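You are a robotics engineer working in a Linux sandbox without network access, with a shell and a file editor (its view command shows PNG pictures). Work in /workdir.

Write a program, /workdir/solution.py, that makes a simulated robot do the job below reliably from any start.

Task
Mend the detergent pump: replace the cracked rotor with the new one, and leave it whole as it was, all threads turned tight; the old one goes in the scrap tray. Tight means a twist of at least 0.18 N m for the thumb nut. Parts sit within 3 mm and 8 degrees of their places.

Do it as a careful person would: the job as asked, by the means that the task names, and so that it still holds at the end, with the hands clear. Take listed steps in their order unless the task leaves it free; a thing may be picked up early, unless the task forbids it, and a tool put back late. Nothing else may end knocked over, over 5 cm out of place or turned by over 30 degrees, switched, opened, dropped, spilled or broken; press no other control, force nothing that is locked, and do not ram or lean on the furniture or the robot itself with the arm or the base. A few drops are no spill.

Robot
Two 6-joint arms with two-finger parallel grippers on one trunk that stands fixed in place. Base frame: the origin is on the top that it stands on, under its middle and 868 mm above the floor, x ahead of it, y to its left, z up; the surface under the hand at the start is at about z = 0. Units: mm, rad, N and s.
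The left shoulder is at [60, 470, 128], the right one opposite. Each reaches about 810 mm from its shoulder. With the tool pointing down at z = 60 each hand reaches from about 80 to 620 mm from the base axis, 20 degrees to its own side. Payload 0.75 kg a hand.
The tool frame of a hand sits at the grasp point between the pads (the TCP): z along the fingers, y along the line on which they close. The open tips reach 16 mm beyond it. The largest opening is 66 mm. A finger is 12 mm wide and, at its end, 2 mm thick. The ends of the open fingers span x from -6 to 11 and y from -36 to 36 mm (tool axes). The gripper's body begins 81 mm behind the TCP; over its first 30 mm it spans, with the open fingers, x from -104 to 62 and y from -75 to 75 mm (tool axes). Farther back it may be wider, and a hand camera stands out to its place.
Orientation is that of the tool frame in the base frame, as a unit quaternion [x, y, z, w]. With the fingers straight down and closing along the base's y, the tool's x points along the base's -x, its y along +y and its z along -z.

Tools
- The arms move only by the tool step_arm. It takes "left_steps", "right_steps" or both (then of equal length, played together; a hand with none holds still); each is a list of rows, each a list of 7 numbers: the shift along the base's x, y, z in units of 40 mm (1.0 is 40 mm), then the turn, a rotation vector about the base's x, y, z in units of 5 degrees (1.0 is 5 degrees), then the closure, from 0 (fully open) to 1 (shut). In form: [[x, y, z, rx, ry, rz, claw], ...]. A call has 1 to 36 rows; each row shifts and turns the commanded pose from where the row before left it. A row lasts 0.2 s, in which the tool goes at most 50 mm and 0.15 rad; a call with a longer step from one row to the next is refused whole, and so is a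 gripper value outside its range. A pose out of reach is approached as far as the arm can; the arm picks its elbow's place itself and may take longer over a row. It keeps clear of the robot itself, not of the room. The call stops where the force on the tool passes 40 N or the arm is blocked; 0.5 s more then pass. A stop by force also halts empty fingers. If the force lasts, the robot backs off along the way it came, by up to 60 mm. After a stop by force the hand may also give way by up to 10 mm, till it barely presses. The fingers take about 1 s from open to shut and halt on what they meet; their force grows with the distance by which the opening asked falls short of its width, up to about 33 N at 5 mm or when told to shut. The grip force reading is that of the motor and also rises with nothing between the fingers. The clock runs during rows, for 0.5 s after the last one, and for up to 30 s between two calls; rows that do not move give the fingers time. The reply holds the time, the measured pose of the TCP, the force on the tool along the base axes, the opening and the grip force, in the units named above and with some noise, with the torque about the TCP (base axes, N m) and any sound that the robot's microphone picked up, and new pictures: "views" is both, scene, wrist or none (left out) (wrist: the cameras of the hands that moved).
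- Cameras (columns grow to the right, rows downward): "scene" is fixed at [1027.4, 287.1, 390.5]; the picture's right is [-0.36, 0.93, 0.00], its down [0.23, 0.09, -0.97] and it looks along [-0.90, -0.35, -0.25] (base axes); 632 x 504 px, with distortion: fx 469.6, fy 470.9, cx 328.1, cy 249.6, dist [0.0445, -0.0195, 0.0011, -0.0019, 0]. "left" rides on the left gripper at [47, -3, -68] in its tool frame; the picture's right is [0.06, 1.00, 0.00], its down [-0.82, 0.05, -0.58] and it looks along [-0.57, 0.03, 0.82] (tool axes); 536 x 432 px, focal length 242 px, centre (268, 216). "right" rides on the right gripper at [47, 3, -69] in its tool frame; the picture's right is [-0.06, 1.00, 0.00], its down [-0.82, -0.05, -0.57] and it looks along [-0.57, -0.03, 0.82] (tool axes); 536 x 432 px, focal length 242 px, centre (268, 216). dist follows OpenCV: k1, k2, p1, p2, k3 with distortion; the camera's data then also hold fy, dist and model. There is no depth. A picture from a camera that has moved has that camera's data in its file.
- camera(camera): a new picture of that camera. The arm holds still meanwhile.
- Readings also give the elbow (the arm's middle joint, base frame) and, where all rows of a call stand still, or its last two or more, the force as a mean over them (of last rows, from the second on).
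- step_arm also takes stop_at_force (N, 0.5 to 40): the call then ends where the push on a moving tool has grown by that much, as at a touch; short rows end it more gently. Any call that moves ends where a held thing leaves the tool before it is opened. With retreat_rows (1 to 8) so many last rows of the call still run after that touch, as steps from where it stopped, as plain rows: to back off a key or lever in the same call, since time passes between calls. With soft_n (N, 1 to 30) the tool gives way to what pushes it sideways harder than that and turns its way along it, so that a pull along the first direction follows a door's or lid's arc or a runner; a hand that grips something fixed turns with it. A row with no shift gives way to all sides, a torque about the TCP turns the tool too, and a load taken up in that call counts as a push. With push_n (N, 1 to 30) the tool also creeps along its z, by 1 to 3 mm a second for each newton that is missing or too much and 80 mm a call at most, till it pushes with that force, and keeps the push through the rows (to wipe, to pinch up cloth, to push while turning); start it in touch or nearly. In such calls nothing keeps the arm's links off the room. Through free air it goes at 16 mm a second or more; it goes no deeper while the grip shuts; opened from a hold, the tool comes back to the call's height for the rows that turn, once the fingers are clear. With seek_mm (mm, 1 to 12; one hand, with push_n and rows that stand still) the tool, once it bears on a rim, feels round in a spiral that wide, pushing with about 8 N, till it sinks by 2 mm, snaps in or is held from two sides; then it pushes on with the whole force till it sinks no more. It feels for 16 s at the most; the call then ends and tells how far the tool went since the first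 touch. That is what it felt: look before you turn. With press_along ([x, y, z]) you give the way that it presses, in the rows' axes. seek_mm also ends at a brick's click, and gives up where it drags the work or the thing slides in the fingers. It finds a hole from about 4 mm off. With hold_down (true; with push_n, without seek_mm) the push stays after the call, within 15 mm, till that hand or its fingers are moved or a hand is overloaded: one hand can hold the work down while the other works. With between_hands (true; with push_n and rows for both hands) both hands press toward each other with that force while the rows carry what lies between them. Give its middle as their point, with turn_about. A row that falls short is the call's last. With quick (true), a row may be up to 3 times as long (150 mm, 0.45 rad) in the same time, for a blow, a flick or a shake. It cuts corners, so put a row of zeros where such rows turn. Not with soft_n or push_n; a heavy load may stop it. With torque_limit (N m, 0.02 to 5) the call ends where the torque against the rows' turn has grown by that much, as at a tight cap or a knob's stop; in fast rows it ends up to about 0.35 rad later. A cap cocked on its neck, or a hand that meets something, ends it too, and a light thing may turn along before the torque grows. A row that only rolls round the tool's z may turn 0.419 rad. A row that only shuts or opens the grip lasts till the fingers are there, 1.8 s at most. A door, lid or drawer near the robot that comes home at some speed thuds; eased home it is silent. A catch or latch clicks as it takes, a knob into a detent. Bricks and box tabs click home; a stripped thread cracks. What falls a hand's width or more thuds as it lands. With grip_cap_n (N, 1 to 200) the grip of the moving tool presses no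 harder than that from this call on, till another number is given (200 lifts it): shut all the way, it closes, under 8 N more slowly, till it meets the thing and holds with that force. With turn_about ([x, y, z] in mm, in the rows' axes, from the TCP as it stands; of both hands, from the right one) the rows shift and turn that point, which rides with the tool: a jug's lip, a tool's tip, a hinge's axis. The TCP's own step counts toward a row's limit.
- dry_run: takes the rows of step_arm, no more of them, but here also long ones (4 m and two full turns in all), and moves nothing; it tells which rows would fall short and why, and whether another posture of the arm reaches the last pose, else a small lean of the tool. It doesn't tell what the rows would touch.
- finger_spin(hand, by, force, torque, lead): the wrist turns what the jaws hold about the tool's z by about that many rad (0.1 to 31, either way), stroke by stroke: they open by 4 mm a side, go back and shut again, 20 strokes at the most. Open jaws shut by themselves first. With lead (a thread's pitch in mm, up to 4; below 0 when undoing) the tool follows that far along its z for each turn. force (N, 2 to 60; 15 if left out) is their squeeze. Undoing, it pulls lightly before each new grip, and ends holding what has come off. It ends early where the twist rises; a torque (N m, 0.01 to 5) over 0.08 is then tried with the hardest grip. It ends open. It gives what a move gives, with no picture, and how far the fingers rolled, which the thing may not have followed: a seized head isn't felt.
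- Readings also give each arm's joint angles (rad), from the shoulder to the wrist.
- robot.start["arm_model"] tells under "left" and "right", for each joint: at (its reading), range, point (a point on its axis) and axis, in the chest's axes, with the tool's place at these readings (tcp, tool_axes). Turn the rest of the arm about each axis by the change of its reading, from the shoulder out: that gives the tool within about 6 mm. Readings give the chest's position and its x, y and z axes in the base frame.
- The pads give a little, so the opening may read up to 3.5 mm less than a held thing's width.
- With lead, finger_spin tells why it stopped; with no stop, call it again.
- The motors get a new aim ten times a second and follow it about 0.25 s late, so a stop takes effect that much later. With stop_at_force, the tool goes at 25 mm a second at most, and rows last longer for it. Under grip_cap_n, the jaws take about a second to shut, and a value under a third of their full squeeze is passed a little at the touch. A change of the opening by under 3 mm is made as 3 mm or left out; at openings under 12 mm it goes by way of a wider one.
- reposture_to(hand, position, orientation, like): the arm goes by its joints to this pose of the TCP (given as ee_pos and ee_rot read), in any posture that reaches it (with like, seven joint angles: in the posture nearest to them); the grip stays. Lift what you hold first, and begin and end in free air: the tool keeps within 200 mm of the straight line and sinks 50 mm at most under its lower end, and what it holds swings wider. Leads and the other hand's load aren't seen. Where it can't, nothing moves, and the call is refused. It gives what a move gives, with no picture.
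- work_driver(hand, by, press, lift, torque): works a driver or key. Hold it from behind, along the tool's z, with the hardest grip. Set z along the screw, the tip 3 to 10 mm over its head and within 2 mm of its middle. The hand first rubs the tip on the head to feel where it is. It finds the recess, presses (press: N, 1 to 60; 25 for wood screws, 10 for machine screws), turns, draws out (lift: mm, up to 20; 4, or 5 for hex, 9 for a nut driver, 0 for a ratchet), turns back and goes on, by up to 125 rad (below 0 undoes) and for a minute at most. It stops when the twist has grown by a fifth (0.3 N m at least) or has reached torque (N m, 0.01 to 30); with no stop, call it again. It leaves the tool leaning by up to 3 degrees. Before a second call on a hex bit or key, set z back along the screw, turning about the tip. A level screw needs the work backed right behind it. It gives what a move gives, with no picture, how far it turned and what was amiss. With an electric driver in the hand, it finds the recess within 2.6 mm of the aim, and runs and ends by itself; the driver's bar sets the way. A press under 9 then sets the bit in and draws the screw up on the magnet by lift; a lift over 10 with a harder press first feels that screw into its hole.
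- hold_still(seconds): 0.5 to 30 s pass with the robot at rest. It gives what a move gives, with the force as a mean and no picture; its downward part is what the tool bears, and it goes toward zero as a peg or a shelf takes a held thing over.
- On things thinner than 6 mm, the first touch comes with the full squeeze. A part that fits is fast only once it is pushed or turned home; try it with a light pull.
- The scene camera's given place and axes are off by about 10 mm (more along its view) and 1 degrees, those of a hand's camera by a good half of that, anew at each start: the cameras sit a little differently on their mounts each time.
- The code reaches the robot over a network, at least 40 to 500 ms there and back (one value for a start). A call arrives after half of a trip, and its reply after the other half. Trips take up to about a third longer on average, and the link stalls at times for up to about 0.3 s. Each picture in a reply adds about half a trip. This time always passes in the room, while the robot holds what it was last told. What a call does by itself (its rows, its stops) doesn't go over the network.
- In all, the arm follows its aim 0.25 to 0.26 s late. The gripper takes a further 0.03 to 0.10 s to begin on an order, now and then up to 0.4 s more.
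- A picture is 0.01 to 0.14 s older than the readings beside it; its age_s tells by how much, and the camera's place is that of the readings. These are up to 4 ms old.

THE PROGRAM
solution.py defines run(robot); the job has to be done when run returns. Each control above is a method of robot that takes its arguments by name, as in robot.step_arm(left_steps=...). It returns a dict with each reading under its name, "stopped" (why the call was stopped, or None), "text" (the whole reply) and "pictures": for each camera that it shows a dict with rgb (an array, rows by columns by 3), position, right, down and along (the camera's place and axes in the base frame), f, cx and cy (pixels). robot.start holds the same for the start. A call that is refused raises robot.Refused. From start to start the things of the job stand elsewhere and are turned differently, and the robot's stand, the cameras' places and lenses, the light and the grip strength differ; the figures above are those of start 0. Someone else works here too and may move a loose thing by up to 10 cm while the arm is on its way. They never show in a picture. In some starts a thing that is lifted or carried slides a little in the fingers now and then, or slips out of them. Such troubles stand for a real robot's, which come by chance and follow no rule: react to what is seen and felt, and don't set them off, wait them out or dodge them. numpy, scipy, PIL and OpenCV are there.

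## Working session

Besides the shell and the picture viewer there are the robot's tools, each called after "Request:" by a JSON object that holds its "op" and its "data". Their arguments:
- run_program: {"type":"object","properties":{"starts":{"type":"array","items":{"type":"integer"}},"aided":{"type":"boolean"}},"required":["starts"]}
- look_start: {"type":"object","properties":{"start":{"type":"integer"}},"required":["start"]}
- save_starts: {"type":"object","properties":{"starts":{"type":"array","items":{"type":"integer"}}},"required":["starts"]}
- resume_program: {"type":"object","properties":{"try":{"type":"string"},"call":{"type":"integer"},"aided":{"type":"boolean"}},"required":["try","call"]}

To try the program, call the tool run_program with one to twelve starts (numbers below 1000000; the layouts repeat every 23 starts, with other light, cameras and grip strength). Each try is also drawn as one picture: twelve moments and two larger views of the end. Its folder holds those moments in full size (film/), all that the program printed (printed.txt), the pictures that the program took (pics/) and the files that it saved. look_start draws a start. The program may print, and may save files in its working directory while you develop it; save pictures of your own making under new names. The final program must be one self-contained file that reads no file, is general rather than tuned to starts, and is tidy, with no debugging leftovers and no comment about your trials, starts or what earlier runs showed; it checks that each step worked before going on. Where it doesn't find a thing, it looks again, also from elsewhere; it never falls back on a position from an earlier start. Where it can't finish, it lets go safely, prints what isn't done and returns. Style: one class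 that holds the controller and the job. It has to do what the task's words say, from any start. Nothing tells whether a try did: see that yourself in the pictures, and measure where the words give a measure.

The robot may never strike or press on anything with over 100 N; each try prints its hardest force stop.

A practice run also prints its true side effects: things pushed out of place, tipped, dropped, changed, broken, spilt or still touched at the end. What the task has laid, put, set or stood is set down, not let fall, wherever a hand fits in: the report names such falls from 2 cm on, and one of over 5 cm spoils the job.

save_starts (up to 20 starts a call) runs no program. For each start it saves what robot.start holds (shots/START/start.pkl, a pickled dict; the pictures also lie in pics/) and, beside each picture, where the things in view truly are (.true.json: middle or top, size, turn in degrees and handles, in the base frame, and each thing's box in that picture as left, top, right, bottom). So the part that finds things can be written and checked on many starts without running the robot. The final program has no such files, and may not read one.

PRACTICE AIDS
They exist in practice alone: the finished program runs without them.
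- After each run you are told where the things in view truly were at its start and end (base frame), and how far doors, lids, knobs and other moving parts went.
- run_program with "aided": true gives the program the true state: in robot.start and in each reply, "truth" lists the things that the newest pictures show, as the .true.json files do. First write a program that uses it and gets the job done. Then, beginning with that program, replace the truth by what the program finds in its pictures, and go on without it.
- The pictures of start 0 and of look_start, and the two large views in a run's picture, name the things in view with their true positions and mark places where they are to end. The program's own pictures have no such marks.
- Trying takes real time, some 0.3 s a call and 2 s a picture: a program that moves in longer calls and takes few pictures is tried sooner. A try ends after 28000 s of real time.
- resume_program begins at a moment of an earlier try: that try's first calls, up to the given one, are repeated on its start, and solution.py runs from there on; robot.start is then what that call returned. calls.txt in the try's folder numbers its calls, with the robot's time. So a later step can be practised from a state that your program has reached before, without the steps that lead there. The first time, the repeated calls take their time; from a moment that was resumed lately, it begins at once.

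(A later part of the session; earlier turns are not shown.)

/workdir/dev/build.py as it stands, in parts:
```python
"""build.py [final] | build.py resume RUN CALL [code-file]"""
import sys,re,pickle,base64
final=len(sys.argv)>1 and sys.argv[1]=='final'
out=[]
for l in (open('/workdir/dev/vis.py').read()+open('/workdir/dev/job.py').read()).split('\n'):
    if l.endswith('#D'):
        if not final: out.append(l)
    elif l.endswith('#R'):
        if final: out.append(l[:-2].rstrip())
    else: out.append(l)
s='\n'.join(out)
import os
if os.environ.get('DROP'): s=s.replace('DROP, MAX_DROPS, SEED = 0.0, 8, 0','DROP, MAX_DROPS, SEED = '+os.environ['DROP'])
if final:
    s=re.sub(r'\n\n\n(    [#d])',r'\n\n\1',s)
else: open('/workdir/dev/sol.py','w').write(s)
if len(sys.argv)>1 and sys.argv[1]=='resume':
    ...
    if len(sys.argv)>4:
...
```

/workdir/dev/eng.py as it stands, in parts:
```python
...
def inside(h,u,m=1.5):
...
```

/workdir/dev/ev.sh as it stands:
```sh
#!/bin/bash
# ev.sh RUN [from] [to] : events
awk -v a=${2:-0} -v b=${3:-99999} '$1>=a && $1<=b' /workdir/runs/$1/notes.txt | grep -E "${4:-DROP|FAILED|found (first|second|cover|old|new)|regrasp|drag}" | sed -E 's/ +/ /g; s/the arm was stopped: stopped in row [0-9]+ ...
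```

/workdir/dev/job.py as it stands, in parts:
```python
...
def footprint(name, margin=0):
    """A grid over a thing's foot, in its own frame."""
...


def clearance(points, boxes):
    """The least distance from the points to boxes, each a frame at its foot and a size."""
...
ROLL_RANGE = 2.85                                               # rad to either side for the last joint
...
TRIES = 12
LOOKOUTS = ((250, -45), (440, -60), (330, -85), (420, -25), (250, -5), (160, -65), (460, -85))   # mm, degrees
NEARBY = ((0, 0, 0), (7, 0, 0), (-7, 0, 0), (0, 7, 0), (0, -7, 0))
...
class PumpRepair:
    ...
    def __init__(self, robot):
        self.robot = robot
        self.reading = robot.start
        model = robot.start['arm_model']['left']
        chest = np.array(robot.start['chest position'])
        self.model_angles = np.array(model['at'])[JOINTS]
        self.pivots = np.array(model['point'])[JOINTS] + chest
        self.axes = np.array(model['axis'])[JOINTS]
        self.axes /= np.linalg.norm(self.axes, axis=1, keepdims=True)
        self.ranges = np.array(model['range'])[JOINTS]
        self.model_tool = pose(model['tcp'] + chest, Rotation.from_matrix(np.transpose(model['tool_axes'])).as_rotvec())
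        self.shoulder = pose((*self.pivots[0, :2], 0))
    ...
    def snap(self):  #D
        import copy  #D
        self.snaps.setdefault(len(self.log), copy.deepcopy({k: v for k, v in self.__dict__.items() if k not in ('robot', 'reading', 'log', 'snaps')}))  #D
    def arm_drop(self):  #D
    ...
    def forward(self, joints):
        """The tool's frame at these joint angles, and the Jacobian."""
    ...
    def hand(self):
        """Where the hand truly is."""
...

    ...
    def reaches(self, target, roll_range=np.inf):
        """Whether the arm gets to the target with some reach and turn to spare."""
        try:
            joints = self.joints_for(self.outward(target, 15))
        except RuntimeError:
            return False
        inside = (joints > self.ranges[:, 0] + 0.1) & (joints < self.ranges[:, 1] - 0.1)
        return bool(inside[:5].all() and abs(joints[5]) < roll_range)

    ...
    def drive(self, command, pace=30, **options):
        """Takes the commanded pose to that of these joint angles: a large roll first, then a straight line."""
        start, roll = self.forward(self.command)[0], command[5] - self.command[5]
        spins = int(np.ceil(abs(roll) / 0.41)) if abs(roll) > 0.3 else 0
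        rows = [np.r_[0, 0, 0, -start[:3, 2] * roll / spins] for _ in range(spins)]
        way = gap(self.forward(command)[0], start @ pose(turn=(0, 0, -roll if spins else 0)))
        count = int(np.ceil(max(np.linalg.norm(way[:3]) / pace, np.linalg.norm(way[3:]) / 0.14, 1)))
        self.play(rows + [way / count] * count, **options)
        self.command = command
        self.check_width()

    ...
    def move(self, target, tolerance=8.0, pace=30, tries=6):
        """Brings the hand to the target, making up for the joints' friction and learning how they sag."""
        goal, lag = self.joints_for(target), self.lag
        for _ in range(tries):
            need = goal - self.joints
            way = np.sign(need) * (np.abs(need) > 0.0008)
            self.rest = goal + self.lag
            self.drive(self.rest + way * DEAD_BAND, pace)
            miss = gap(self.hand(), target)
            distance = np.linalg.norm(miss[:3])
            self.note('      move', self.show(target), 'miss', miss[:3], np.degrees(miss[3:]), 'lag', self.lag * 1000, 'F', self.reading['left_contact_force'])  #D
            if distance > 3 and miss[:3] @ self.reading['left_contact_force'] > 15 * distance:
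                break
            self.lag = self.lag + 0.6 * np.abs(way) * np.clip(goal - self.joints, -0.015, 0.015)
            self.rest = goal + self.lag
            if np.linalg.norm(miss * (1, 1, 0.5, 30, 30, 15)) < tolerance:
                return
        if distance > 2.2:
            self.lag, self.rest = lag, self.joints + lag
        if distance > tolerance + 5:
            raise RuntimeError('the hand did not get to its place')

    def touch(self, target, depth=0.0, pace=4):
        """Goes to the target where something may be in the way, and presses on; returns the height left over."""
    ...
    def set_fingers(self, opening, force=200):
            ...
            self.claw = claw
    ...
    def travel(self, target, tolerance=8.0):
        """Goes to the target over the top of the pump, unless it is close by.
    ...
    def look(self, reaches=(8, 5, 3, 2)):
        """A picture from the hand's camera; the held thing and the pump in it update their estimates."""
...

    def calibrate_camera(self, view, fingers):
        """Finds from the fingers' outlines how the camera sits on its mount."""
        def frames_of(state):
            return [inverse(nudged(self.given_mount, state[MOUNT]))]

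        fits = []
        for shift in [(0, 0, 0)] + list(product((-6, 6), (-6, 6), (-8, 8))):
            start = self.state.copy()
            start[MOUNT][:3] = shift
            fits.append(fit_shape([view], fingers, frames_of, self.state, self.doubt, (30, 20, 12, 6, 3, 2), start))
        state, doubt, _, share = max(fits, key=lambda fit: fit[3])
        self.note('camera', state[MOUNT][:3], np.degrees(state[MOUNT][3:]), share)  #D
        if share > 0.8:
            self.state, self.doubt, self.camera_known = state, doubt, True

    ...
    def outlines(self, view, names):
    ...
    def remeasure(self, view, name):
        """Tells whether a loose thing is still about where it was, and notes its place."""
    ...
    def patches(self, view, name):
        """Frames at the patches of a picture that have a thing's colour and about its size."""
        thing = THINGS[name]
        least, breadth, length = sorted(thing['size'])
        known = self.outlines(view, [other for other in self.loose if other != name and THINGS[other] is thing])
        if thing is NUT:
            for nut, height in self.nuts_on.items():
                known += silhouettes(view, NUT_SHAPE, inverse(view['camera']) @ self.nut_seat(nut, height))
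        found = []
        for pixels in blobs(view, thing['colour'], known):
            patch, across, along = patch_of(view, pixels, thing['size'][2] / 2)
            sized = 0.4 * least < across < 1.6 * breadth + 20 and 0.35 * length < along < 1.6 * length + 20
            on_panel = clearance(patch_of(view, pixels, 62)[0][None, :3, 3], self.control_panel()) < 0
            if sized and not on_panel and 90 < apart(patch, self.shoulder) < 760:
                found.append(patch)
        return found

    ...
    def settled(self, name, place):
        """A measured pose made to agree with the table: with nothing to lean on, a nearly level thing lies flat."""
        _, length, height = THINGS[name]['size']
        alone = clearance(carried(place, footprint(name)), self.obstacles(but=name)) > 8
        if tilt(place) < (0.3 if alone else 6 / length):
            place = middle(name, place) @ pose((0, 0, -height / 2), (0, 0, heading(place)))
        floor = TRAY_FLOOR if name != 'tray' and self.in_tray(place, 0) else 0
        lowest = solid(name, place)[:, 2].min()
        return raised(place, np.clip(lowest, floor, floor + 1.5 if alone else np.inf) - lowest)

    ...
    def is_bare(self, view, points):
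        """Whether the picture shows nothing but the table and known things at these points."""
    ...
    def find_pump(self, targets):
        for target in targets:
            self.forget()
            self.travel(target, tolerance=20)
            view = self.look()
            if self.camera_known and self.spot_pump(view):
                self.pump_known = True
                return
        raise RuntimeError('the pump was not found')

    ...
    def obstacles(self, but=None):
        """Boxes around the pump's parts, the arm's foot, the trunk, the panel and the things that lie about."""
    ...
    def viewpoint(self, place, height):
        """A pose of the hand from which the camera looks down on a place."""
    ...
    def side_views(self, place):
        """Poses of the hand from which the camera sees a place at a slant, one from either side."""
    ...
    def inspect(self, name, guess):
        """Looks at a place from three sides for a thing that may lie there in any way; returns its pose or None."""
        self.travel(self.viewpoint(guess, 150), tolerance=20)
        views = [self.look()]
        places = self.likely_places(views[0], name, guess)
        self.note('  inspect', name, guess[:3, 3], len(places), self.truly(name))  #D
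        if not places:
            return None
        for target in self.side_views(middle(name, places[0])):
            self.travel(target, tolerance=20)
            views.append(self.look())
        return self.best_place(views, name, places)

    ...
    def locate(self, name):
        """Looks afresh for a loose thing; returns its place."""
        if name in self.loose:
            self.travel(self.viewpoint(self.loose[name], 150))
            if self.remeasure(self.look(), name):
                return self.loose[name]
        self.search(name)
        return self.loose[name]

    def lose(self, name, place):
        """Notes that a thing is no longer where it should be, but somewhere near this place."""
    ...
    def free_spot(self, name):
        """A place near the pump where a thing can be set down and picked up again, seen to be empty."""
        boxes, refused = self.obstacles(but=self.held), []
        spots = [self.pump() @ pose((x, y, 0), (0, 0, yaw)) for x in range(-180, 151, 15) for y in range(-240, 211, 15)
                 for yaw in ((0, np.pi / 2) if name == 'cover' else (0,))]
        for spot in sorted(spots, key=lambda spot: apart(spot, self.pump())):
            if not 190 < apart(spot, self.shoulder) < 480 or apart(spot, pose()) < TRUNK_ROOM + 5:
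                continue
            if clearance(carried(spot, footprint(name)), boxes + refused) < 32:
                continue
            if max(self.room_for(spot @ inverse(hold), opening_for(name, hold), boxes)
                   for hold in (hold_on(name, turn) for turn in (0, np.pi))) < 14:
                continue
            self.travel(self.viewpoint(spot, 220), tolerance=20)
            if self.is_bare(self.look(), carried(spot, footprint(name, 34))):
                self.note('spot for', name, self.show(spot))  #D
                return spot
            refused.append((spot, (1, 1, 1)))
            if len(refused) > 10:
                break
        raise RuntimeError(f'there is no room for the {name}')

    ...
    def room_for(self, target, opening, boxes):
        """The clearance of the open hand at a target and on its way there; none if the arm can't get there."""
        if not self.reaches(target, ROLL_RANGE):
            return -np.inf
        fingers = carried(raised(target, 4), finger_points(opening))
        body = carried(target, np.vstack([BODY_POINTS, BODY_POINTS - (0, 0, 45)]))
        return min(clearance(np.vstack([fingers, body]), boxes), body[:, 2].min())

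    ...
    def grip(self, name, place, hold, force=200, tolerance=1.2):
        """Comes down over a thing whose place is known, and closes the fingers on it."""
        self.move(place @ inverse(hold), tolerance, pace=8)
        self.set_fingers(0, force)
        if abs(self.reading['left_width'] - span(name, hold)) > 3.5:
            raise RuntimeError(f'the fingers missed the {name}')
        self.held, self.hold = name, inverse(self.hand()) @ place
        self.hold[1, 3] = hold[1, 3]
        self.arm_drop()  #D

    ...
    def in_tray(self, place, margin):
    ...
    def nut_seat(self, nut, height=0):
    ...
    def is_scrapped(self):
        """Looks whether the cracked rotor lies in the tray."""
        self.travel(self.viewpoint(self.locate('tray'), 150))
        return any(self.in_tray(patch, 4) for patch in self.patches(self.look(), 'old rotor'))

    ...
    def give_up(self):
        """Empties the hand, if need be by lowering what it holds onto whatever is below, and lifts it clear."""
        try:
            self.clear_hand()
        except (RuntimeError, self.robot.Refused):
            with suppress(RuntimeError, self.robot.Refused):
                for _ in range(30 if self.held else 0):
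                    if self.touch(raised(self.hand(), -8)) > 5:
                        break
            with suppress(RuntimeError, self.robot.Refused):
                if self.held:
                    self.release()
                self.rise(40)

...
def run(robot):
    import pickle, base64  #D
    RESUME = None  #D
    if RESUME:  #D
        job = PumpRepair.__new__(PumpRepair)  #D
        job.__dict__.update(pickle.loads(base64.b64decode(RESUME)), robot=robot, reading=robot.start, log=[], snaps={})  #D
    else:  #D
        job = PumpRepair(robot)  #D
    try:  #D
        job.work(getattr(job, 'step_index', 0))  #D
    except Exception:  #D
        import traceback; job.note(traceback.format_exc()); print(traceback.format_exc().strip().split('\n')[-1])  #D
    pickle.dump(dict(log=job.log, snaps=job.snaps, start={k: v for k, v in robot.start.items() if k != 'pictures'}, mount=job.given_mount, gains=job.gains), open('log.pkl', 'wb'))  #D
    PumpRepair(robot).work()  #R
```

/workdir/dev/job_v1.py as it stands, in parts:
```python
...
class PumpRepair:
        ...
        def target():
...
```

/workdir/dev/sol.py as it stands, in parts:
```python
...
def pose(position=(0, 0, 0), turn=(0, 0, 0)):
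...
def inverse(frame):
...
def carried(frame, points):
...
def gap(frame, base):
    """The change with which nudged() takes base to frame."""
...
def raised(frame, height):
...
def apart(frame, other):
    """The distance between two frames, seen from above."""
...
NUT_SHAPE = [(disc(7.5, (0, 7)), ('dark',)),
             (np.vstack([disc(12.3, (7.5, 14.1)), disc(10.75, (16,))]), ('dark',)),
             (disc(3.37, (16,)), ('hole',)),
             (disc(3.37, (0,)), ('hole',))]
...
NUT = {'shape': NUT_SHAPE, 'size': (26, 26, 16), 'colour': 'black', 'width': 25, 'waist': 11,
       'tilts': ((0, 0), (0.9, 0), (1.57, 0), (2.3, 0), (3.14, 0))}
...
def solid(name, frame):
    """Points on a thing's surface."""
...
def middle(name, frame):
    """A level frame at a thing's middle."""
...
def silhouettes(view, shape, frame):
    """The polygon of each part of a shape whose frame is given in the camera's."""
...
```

```bash
cd /workdir; python3 - <<'E'
s=open('dev/job.py').read()
def rep(a,b):
    global s
    assert s.count(a)==1,(s.count(a),a)
    s=s.replace(a,b)
def between(a,b,new):
    global s
    i=s.index(a); k=s.index(b,i); s=s[:i]+new+s[k:]
rep('''        start, roll = self.forward(self.command)[0], command[5] - self.command[5]
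        spins = int(np.ceil(abs(roll) / 0.41)) if abs(roll) > 0.3 else 0
''','''        start, end, roll = self.forward(self.command)[0], self.forward(command)[0], command[5] - self.command[5]
        rolls = min(abs(roll), np.linalg.norm(gap(end, start)[3:])) > 0.3 or abs(roll) > np.pi
        spins = int(np.ceil(abs(roll) / 0.41)) * rolls
''')
rep("        way = gap(self.forward(command)[0], start @ pose(","        way = gap(end, start @ pose(")
rep('''        """Whether the arm gets to the target with some reach and turn to spare."""''','''        """Whether the arm gets to the target with some reach and turn to spare, and with its wrist bent."""''')
rep("return bool(inside[:5].all() and abs(joints[5]) < roll_range)","return bool(inside[:5].all() and joints[4] > 0.3 and abs(joints[5]) < roll_range)")
rep('''        if not self.reaches(target, ROLL_RANGE):
            return -np.inf
''','''        slant = np.hypot(*target[2, :2])
        if not self.reaches(target, ROLL_RANGE) or (slant > 0.2 and not self.reaches(target @ pose((0, 0, -45)))):
            return -np.inf
''')
rep("return min(clearance(np.vstack([fingers, body]), boxes), body[:, 2].min())","return min(clearance(np.vstack([fingers, body]), boxes), body[:, 2].min()) - 6 * slant")
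rep("alone = clearance(carried(place, footprint(name)), self.obstacles(but=name)) > 8","""points = np.vstack([carried(place, footprint(name)), solid(name, place)])
        alone = points[:, 2].min() < 12 and clearance(points, self.obstacles(but=name)) > 8""")
between('''        known = self.outlines(view, [other for other in self.loose if other != name and''','''        found = []''','''        known = []
        if thing is NUT:
            known = self.outlines(view, set(self.loose) - {name, 'cover', 'tray'})
            for nut, height in self.nuts_on.items():
                known += silhouettes(view, NUT_SHAPE, inverse(view['camera']) @ self.nut_seat(nut, height))
''')
rep("90 < apart(patch, self.shoulder) < 760","90 < apart(patch, self.shoulder) < 700")
rep('''        self.travel(self.viewpoint(guess, 150), tolerance=20)
        views = [self.look()]
''','''        views = [self.look_from(self.viewpoint(guess, 150))]
''')
rep('''        for target in self.side_views(middle(name, places[0])):
            self.travel(target, tolerance=20)
            views.append(self.look())
''','''        views += [self.look_from(target) for target in self.side_views(middle(name, places[0]))]
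''')
rep('''            self.travel(target, tolerance=20)
            for patch in sorted(self.patches(self.look(), name), key''','''            for patch in sorted(self.patches(self.look_from(target), name), key''')
rep('''            self.travel(self.viewpoint(self.loose[name], 150))
            if self.remeasure(self.look(), name):''','''            if self.remeasure(self.look_from(self.viewpoint(self.loose[name], 150)), name):''')
rep('''            self.travel(self.viewpoint(spot, 220), tolerance=20)
            if self.is_bare(self.look(), carried''','''            if self.is_bare(self.look_from(self.viewpoint(spot, 220)), carried''')
rep('''            self.travel(target, tolerance=20)
            view = self.look()
            if self.camera_known''','''            view = self.look_from(target)
            if self.camera_known''')
rep('''        self.travel(self.viewpoint(self.locate('tray'), 150))
        return any(self.in_tray(patch, 4) for patch in self.patches(self.look(), 'old rotor'))''','''        view = self.look_from(self.viewpoint(self.locate('tray'), 150))
        return any(self.in_tray(patch, 4) for patch in self.patches(view, 'old rotor'))''')
rep('''    def calibrate_camera(self''','''    def look_from(self, target):
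        """A picture from a target, or from as near to it as the hand gets."""
        with suppress(TimeoutError):
            self.travel(target, tolerance=12)
        return self.look()

    def calibrate_camera(self''')
rep("raise RuntimeError('the hand did not get to its place')","raise TimeoutError('the hand did not get to its place')")
s=s.replace("(RuntimeError, self.robot.Refused)","self.mishaps")
s=s.replace("suppress self.mishaps","suppress(*self.mishaps)").replace("suppressself.mishaps","suppress(*self.mishaps)")
rep("        self.reading = robot.start\n","        self.mishaps = (RuntimeError, TimeoutError, robot.Refused)\n        self.reading = robot.start\n")
rep('''        except RuntimeError:
            self.lose(name, place)''','''        except self.mishaps:
            self.lose(name, place)''')
rep("k not in ('robot', 'reading', 'log', 'snaps')","k not in ('robot', 'reading', 'log', 'snaps', 'mishaps')")
rep("robot=robot, reading=robot.start, log=[], snaps={})","robot=robot, reading=robot.start, log=[], snaps={}, mishaps=(RuntimeError, TimeoutError, robot.Refused))")
rep('''        self.move(place @ inverse(hold), tolerance, pace=8)
        self.set_fingers(0, force)''','''        self.move(place @ inverse(hold), tolerance, pace=8)
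        if self.reading['left_contact_force'][2] > 14:
            self.touch(raised(self.hand(), 2))
        self.set_fingers(0, force)''')
rep("(160, -65), (460, -85))   # mm, degrees","(160, -65), (460, -85),\n            (280, -115), (280, 35))                             # mm and degrees from the shoulder")
open('dev/job.py','w').write(s)
E
grep -n "mishaps" dev/job.py | cut -c1-130; DROP="0.45, 5, 0" python3 dev/build.py; python3 -c "import solution"
```

```text
131:        self.mishaps = (RuntimeError, TimeoutError, robot.Refused)
177:        self.snaps.setdefault(len(self.log), copy.deepcopy({k: v for k, v in self.__dict__.items() if k not in ('robot', 'read
1145:        except self.mishaps:
1174:        except self.mishaps:
1175:            with suppress(*self.mishaps):
1179:            with suppress(*self.mishaps):
1197:            except self.mishaps as error:
1239:        job.__dict__.update(pickle.loads(base64.b64decode(RESUME)), robot=robot, reading=robot.start, log=[], snaps={}, misha
```

```bash
cd /workdir; python3 - <<'E'
s=open('dev/job.py').read()
s=s.replace("        self.mishaps = (RuntimeError, TimeoutError, robot.Refused)\n","")
s=s.replace("suppress(*self.mishaps)","suppress(RuntimeError, self.robot.Refused)").replace("self.mishaps","(RuntimeError, self.robot.Refused)")
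s=s.replace(", mishaps=(RuntimeError, TimeoutError, robot.Refused))",")").replace(", 'snaps', 'mishaps')",", 'snaps')").replace("TimeoutError","RuntimeError")
open('dev/job.py','w').write(s)
E
grep -c "mishaps\|Timeout" dev/job.py; DROP="0.45, 5, 0" python3 dev/build.py; python3 -c "import solution"; for s in 16 17 2 7; do echo "== $s"; dev/ev.sh 019_start$s 35 999 "FAILED|regrasp|drag|tightened|final nut" | grep -v "dropped$" | tr '\n' ';' | cut -c1-700; echo; done
```

```text
0
== 16
553 tightened first nut 0.3 friction 0.0;554 final nut height 0.3;659 tightened second nut 0.3 friction 0.0;660 final nut height 0.9;

== 17
107 FAILED remove_nut the held thing left the tool;357 FAILED fit_cover the held thing left the tool;532 regrasp first nut [ 0.6 -0. 0.7] [-1.6 -0.0 8.9];572 regrasp first nut [ 0. -1. -0.] [4.0 8.3 5.1];616 regrasp first nut [-0.8 -0. -0.4] [11.8 -0.0 14.9];748 tightened first nut 0.3 friction 0.0;749 final nut height 0.2;854 tightened second nut 0.3 friction 0.0;855 final nut height 1.1;

== 2
555 tightened first nut 0.3 friction 0.0;556 final nut height 0.9;668 tightened second nut 0.3 friction 0.0;669 final nut height 1.1;

== 7
483 tightened first nut 0.3 friction 0.0;484 final nut height 0.8;600 tightened second nut 0.3 friction 0.0;601 final nut height 1.5;
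```

Request:
{"op": "run_program", "data": {"starts": [4,5,9,11,13,19], "aided": true}}

```text
start 4: the program ran to its end; ended at 1109 s after 606 calls; force stops 0; side effects: none; picture: runs/020_start4/film.png
truly, at the start (base frame, mm): new rotor middle [250.0, 60.0, 14.0], turned -118.0 degrees; pump cover middle [270.0, 220.0, 69.0], turned -90.0 degrees; thumb nut middle [270.0, 262.0, 82.0], turned -90.0 degrees; thumb nut middle [270.0, 178.0, 82.0], turned -90.0 degrees; cracked rotor middle [270.0, 220.0, 64.0], turned -90.0 degrees; scrap tray top [260.0, 390.0, 4.0], turned -90.0 degrees; scrap tray middle [260.0, 390.0, 13.0], turned -90.0 degrees; belt switch middle [509.0, 385.0, 73.0], turned to 0.0 degrees (shut 0.0, open 50.0); large wooden board middle [554.0, -413.0, 6.0], turned -90.0 degrees; main switch middle [509.0, 446.0, 73.0], turned to 0.0 degrees (shut 0.0, open 90.0); green wash button middle [509.0, 329.0, 68.0], slid to -0.0 (shut 0.0, open 4.0); red stop button middle [509.0, 287.0, 68.0], slid to -0.0 (shut 0.0, open 4.0); fork middle [540.0, -271.0, 25.0], turned 68.0 degrees; fork middle [591.0, -252.0, 22.0], turned 144.0 degrees
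truly, at the end (base frame, mm): new rotor middle [270.0, 220.0, 64.0], turned -90.0 degrees; pump cover middle [269.0, 221.0, 69.0], turned -90.0 degrees; thumb nut middle [270.0, 262.0, 82.0], turned 80.0 degrees; thumb nut middle [270.0, 178.0, 82.0], turned 76.0 degrees; cracked rotor middle [260.0, 391.0, 18.0], turned -60.0 degrees; large wooden board middle [554.0, -413.0, 6.0], turned -90.0 degrees; scrap tray middle [260.0, 390.0, 13.0], turned -90.0 degrees; red stop button middle [509.0, 287.0, 68.0], slid to -0.0 (shut 0.0, open 4.0); green wash button middle [509.0, 329.0, 68.0], slid to -0.0 (shut 0.0, open 4.0); fork middle [540.0, -271.0, 25.0], turned 68.0 degrees; belt switch middle [509.0, 385.0, 73.0], turned to 0.0 degrees (shut 0.0, open 50.0); fork middle [591.0, -252.0, 22.0], turned 144.0 degrees
truly, parts that move: belt switch turns from 0 (shut) to 50 (open) degrees: 0 at the start, 0 to 0 on the way, 0 at the end; main switch turns from 0 (shut) to 90 (open) degrees: 0 at the start, 0 to 0 on the way, 0 at the end; green wash button slides from 0 (shut) to 4 (open) mm: -0 at the start, -0 to -0 on the way, -0 at the end; red stop button slides from 0 (shut) to 4 (open) mm: -0 at the start, -0 to -0 on the way, -0 at the end

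start 5: the program ran to its end; ended at 1296 s after 879 calls; force stops 0; side effects: none; picture: runs/020_start5/film.png
truly, at the start (base frame, mm): new rotor middle [219.0, 187.0, 14.0], turned 76.0 degrees; pump cover middle [320.0, 220.0, 69.0], turned -90.0 degrees; thumb nut middle [320.0, 262.0, 82.0], turned -90.0 degrees; thumb nut middle [320.0, 178.0, 82.0], turned -90.0 degrees; cracked rotor middle [320.0, 220.0, 64.0], turned -90.0 degrees; scrap tray top [418.0, 266.0, 4.0], turned 177.0 degrees; large wooden board middle [604.0, -413.0, 6.0], turned -90.0 degrees; fork middle [590.0, -271.0, 25.0], turned 68.0 degrees; scrap tray middle [418.0, 266.0, 13.0], turned 177.0 degrees; belt switch middle [559.0, 385.0, 73.0], turned to 0.0 degrees (shut 0.0, open 50.0); green wash button middle [559.0, 329.0, 68.0], slid to -0.0 (shut 0.0, open 4.0); red stop button middle [559.0, 287.0, 68.0], slid to -0.0 (shut 0.0, open 4.0); main switch middle [559.0, 446.0, 73.0], turned to 0.0 degrees (shut 0.0, open 90.0); fork middle [641.0, -252.0, 22.0], turned 144.0 degrees
truly, at the end (base frame, mm): new rotor middle [320.0, 220.0, 64.0], turned 89.0 degrees; pump cover middle [320.0, 221.0, 69.0], turned -90.0 degrees; thumb nut middle [320.0, 262.0, 82.0], turned 119.0 degrees; thumb nut middle [320.0, 178.0, 82.0], turned 112.0 degrees; cracked rotor middle [417.0, 265.0, 18.0], turned -63.0 degrees; scrap tray top [418.0, 266.0, 4.0], turned 177.0 degrees; scrap tray middle [418.0, 266.0, 13.0], turned 177.0 degrees; large wooden board middle [604.0, -413.0, 6.0], turned -90.0 degrees; red stop button middle [559.0, 287.0, 68.0], slid to -0.0 (shut 0.0, open 4.0); green wash button middle [559.0, 329.0, 68.0], slid to -0.0 (shut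 0.0, open 4.0); belt switch middle [559.0, 385.0, 73.0], turned to 0.0 degrees (shut 0.0, open 50.0); fork middle [590.0, -271.0, 25.0], turned 68.0 degrees; fork middle [641.0, -252.0, 22.0], turned 144.0 degrees
truly, parts that move: belt switch turns from 0 (shut) to 50 (open) degrees: 0 at the start, 0 to 0 on the way, 0 at the end; green wash button slides from 0 (shut) to 4 (open) mm: -0 at the start, -0 to -0 on the way, -0 at the end; red stop button slides from 0 (shut) to 4 (open) mm: -0 at the start, -0 to -0 on the way, -0 at the end; main switch turns from 0 (shut) to 90 (open) degrees: 0 at the start, 0 to 0 on the way, 0 at the end

start 9: the program ran to its end; ended at 1246 s after 787 calls; force stops 1, the hardest at 51 N; side effects: none; picture: runs/020_start9/film.png
truly, at the start (base frame, mm): new rotor middle [181.0, 102.0, 14.0], turned -171.0 degrees; pump cover middle [270.0, 220.0, 69.0], turned -90.0 degrees; thumb nut middle [270.0, 262.0, 82.0], turned -90.0 degrees; thumb nut middle [270.0, 178.0, 82.0], turned -90.0 degrees; cracked rotor middle [270.0, 220.0, 64.0], turned -90.0 degrees; scrap tray top [359.0, 232.0, 4.0], turned 94.0 degrees; large wooden board middle [554.0, -413.0, 6.0], turned -90.0 degrees; fork middle [540.0, -271.0, 25.0], turned 68.0 degrees; fork middle [591.0, -252.0, 22.0], turned 144.0 degrees; scrap tray middle [359.0, 232.0, 13.0], turned 94.0 degrees; belt switch middle [509.0, 385.0, 73.0], turned to 0.0 degrees (shut 0.0, open 50.0); green wash button middle [509.0, 329.0, 68.0], slid to -0.0 (shut 0.0, open 4.0); red stop button middle [509.0, 287.0, 68.0], slid to -0.0 (shut 0.0, open 4.0); main switch middle [509.0, 446.0, 73.0], turned to 0.0 degrees (shut 0.0, open 90.0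)
truly, at the end (base frame, mm): new rotor middle [270.0, 220.0, 64.0], turned -90.0 degrees; pump cover middle [270.0, 220.0, 69.0], turned -91.0 degrees; thumb nut middle [146.0, 175.0, 8.0], turned 39.0 degrees; thumb nut middle [135.0, 438.0, 13.0], turned 105.0 degrees; cracked rotor middle [357.0, 229.0, 18.0], turned -118.0 degrees; scrap tray top [359.0, 232.0, 4.0], turned 94.0 degrees; large wooden board middle [554.0, -413.0, 6.0], turned -90.0 degrees; fork middle [540.0, -271.0, 25.0], turned 68.0 degrees; scrap tray middle [359.0, 232.0, 13.0], turned 94.0 degrees; fork middle [591.0, -252.0, 22.0], turned 144.0 degrees
truly, parts that move: belt switch turns from 0 (shut) to 50 (open) degrees: 0 at the start, 0 to 0 on the way, 0 at the end; green wash button slides from 0 (shut) to 4 (open) mm: -0 at the start, -0 to -0 on the way, -0 at the end; red stop button slides from 0 (shut) to 4 (open) mm: -0 at the start, -0 to -0 on the way, -0 at the end; main switch turns from 0 (shut) to 90 (open) degrees: 0 at the start, 0 to 0 on the way, 0 at the end
218 remove_nut: 6 : the held thing left the tool; the co
308 scrap_rotor: 5 : the held thing left the tool; the co
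441 fit_nut: 9 : the held thing left the tool; the co
474 fit_nut: 4 : the force on the tool passed its lim
499 fit_nut: the first nut has been moved
555 fit_nut: the first nut has been moved
616 fit_nut: the hand did not get to its place
622 fit_nut: the hand did not get to its place
721 fit_nut: the hand did not get to its place
727 fit_nut: the hand did not get to its place
733 fit_nut: the hand did not get to its place
Not done: step 9: the hand did not get to its place

start 11: the program ran to its end; ended at 1882 s after 978 calls; force stops 0; side effects: none; picture: runs/020_start11/film.png
truly, at the start (base frame, mm): new rotor middle [488.0, 85.0, 14.0], turned 2.0 degrees; pump cover middle [320.0, 220.0, 69.0], turned -90.0 degrees; thumb nut middle [320.0, 262.0, 82.0], turned -90.0 degrees; thumb nut middle [320.0, 178.0, 82.0], turned -90.0 degrees; cracked rotor middle [320.0, 220.0, 64.0], turned -90.0 degrees; scrap tray top [381.0, 335.0, 4.0], turned -53.0 degrees; large wooden board middle [604.0, -413.0, 6.0], turned -90.0 degrees; fork middle [590.0, -271.0, 25.0], turned 68.0 degrees; fork middle [641.0, -252.0, 22.0], turned 144.0 degrees; scrap tray middle [381.0, 335.0, 13.0], turned -53.0 degrees; belt switch middle [559.0, 385.0, 73.0], turned to 0.0 degrees (shut 0.0, open 50.0); green wash button middle [559.0, 329.0, 68.0], slid to -0.0 (shut 0.0, open 4.0); red stop button middle [559.0, 287.0, 68.0], slid to -0.0 (shut 0.0, open 4.0)
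truly, at the end (base frame, mm): new rotor middle [488.0, 85.0, 14.0], turned 2.0 degrees; pump cover middle [320.0, 220.0, 69.0], turned -90.0 degrees; thumb nut middle [213.0, 219.0, 8.0], turned 4.0 degrees; cracked rotor middle [320.0, 220.0, 64.0], turned -90.0 degrees; scrap tray top [381.0, 335.0, 4.0], turned -53.0 degrees; large wooden board middle [604.0, -413.0, 6.0], turned -90.0 degrees; fork middle [590.0, -271.0, 25.0], turned 68.0 degrees; fork middle [641.0, -252.0, 22.0], turned 144.0 degrees
truly, parts that move: belt switch turns from 0 (shut) to 50 (open) degrees: 0 at the start, 0 to 0 on the way, 0 at the end; green wash button slides from 0 (shut) to 4 (open) mm: -0 at the start, -0 to -0 on the way, -0 at the end; red stop button slides from 0 (shut) to 4 (open) mm: -0 at the start, -0 to -0 on the way, -0 at the end; main switch turns from 0 (shut) to 90 (open) degrees: 0 at the start, 0 to 0 on the way, 0 at the end
260 remove_nut: the second nut was not found
322 remove_nut: the second nut was not found
394 remove_nut: the second nut was not found
470 remove_nut: the second nut was not found
538 remove_nut: the second nut was not found
609 remove_nut: the second nut was not found
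688 remove_nut: the second nut was not found
766 remove_nut: the second nut was not found
832 remove_nut: the second nut was not found
912 remove_nut: the second nut was not found
978 remove_nut: the second nut was not found
Not done: step 4: the second nut was not found

start 13: the program ran to its end; ended at 1059 s after 690 calls; force stops 0; side effects: none; picture: runs/020_start13/film.png
truly, at the start (base frame, mm): new rotor middle [330.0, 114.0, 14.0], turned 147.0 degrees; pump cover middle [270.0, 270.0, 69.0], turned -90.0 degrees; thumb nut middle [270.0, 312.0, 82.0], turned -90.0 degrees; thumb nut middle [270.0, 228.0, 82.0], turned -90.0 degrees; cracked rotor middle [270.0, 270.0, 64.0], turned -90.0 degrees; scrap tray top [213.0, 143.0, 4.0], turned -98.0 degrees; large wooden board middle [554.0, -363.0, 6.0], turned -90.0 degrees; red stop button middle [509.0, 337.0, 68.0], slid to -0.0 (shut 0.0, open 4.0); green wash button middle [509.0, 379.0, 68.0], slid to -0.0 (shut 0.0, open 4.0); belt switch middle [509.0, 435.0, 73.0], turned to 0.0 degrees (shut 0.0, open 50.0); fork middle [540.0, -221.0, 25.0], turned 68.0 degrees; main switch middle [509.0, 496.0, 73.0], turned to 0.0 degrees (shut 0.0, open 90.0); scrap tray middle [213.0, 143.0, 13.0], turned -98.0 degrees; fork middle [591.0, -202.0, 22.0], turned 144.0 degrees
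truly, at the end (base frame, mm): new rotor middle [270.0, 270.0, 64.0], turned 90.0 degrees; pump cover middle [269.0, 271.0, 69.0], turned -90.0 degrees; thumb nut middle [270.0, 312.0, 82.0], turned -97.0 degrees; thumb nut middle [270.0, 228.0, 82.0], turned 41.0 degrees; cracked rotor middle [212.0, 145.0, 18.0], turned -99.0 degrees; scrap tray top [213.0, 143.0, 4.0], turned -98.0 degrees; scrap tray middle [213.0, 143.0, 13.0], turned -98.0 degrees; large wooden board middle [554.0, -363.0, 6.0], turned -90.0 degrees; red stop button middle [509.0, 337.0, 68.0], slid to -0.0 (shut 0.0, open 4.0); green wash button middle [509.0, 379.0, 68.0], slid to -0.0 (shut 0.0, open 4.0); belt switch middle [509.0, 435.0, 73.0], turned to 0.0 degrees (shut 0.0, open 50.0); fork middle [540.0, -221.0, 25.0], turned 68.0 degrees; fork middle [591.0, -202.0, 22.0], turned 144.0 degrees
truly, parts that move: red stop button slides from 0 (shut) to 4 (open) mm: -0 at the start, -0 to -0 on the way, -0 at the end; green wash button slides from 0 (shut) to 4 (open) mm: -0 at the start, -0 to -0 on the way, -0 at the end; belt switch turns from 0 (shut) to 50 (open) degrees: 0 at the start, 0 to 0 on the way, 0 at the end; main switch turns from 0 (shut) to 90 (open) degrees: 0 at the start, 0 to 0 on the way, 0 at the end

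start 19: the program ran to its end; ended at 1033 s after 713 calls; force stops 0; side effects: worn rotor was dropped, not set down; picture: runs/020_start19/film.png
truly, at the start (base frame, mm): new rotor middle [226.0, -49.0, 14.0], turned 112.0 degrees; pump cover middle [270.0, 220.0, 69.0], turned -90.0 degrees; thumb nut middle [270.0, 262.0, 82.0], turned -90.0 degrees; thumb nut middle [270.0, 178.0, 82.0], turned -90.0 degrees; cracked rotor middle [270.0, 220.0, 64.0], turned -90.0 degrees; scrap tray top [217.0, 340.0, 4.0], turned 4.0 degrees; large wooden board middle [554.0, -413.0, 6.0], turned -90.0 degrees; fork middle [540.0, -271.0, 25.0], turned 68.0 degrees; scrap tray middle [217.0, 340.0, 13.0], turned 4.0 degrees; fork middle [591.0, -252.0, 22.0], turned 144.0 degrees; red stop button middle [509.0, 287.0, 68.0], slid to -0.0 (shut 0.0, open 4.0); green wash button middle [509.0, 329.0, 68.0], slid to -0.0 (shut 0.0, open 4.0); belt switch middle [509.0, 385.0, 73.0], turned to 0.0 degrees (shut 0.0, open 50.0); main switch middle [509.0, 446.0, 73.0], turned to 0.0 degrees (shut 0.0, open 90.0)
truly, at the end (base frame, mm): new rotor middle [270.0, 220.0, 64.0], turned 90.0 degrees; pump cover middle [270.0, 219.0, 69.0], turned -90.0 degrees; thumb nut middle [270.0, 262.0, 82.0], turned -91.0 degrees; thumb nut middle [270.0, 178.0, 82.0], turned 91.0 degrees; cracked rotor middle [221.0, 344.0, 18.0], turned -56.0 degrees; scrap tray middle [217.0, 340.0, 13.0], turned 4.0 degrees; large wooden board middle [554.0, -413.0, 6.0], turned -90.0 degrees; red stop button middle [509.0, 287.0, 68.0], slid to -0.0 (shut 0.0, open 4.0); green wash button middle [509.0, 329.0, 68.0], slid to -0.0 (shut 0.0, open 4.0); fork middle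 [540.0, -271.0, 25.0], turned 68.0 degrees; fork middle [591.0, -252.0, 22.0], turned 144.0 degrees
truly, parts that move: red stop button slides from 0 (shut) to 4 (open) mm: -0 at the start, -0 to -0 on the way, -0 at the end; green wash button slides from 0 (shut) to 4 (open) mm: -0 at the start, -0 to -0 on the way, -0 at the end; belt switch turns from 0 (shut) to 50 (open) degrees: 0 at the start, 0 to 0 on the way, 0 at the end; main switch turns from 0 (shut) to 90 (open) degrees: 0 at the start, 0 to 0 on the way, 0 at the end
545 fit_nut: 5 : the held thing left the tool; the co
580 fit_nut: 14 : the held thing left the tool; the c
```

```bash
cd /workdir && ls && ls dev && wc -l dev/vis.py dev/job.py && cat dev/build.py && cat dev/ev.sh
```

```text
dev
pics
runs
shots
solution.py
start0
tab.py
a1.py
ba.pkl
base.py
build.py
c1.txt
dbg.py
e1.py
e2.py
e3.py
e4.py
e5.py
e6.py
eng.py
ev.sh
f1.py
f2.py
fing.py
g1.py
g2.py
g3.py
g4.py
g5.py
geo.py
h1.py
job.py
job_v1.py
job_v2.py
kin.py
kin_core.py
last.sh
m.png
mont.py
poses4.pkl
r1.py
r2.py
r3.py
r4.py
r5.py
r6.py
rep.py
shapes.py
sol.py
t1.py
t2.py
t3.py
v1.py
v10.py
v11.py
v12.py
v13.py
v14.py
v15.py
v16.py
v17.py
v18.py
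v2.py
v3.py
v4.py
v5.py
v6.py
v7.py
v8.py
v9.py
vis.py
vis_v1.py
vis_v2.py
zoom.py
  362 dev/vis.py
 1246 dev/job.py
 1608 total
"""build.py [final] | build.py resume RUN CALL [code-file]"""
import sys,re,pickle,base64
final=len(sys.argv)>1 and sys.argv[1]=='final'
out=[]
for l in (open('/workdir/dev/vis.py').read()+open('/workdir/dev/job.py').read()).split('\n'):
    if l.endswith('#D'):
        if not final: out.append(l)
    elif l.endswith('#R'):
        if final: out.append(l[:-2].rstrip())
    else: out.append(l)
s='\n'.join(out)
import os
if os.environ.get('DROP'): s=s.replace('DROP, MAX_DROPS, SEED = 0.0, 8, 0','DROP, MAX_DROPS, SEED = '+os.environ['DROP'])
if final:
    s=re.sub(r'\n\n\n(    [#d])',r'\n\n\1',s)
else: open('/workdir/dev/sol.py','w').write(s)
if len(sys.argv)>1 and sys.argv[1]=='resume':
    snap=pickle.load(open(f'/workdir/runs/{sys.argv[2]}/log.pkl','rb'))['snaps'][int(sys.argv[3])]
    s=s.replace("RESUME = None","RESUME = "+repr(base64.b64encode(pickle.dumps(snap))))
    if len(sys.argv)>4:
        code=''.join('        '+l+'\n' for l in open(sys.argv[4]).read().split('\n'))
        s=s.replace("        job.work(getattr(job, 'step_index', 0))  #D\n",code)
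open('/workdir/solution.py','w').write(s)
#!/bin/bash
# ev.sh RUN [from] [to] : events
awk -v a=${2:-0} -v b=${3:-99999} '$1>=a && $1<=b' /workdir/runs/$1/notes.txt | grep -E "${4:-DROP|FAILED|found (first|second|cover|old|new)|regrasp|drag}" | sed -E 's/ +/ /g; s/the arm was stopped: stopped in row [0-9]+ \(left hand\): //; s/; the commanded pose.*//; s/^ ?([0-9]+) [0-9.]+/\1/; s/(\.[0-9])[0-9]/\1/g' | cut -c1-${W:-170}
```

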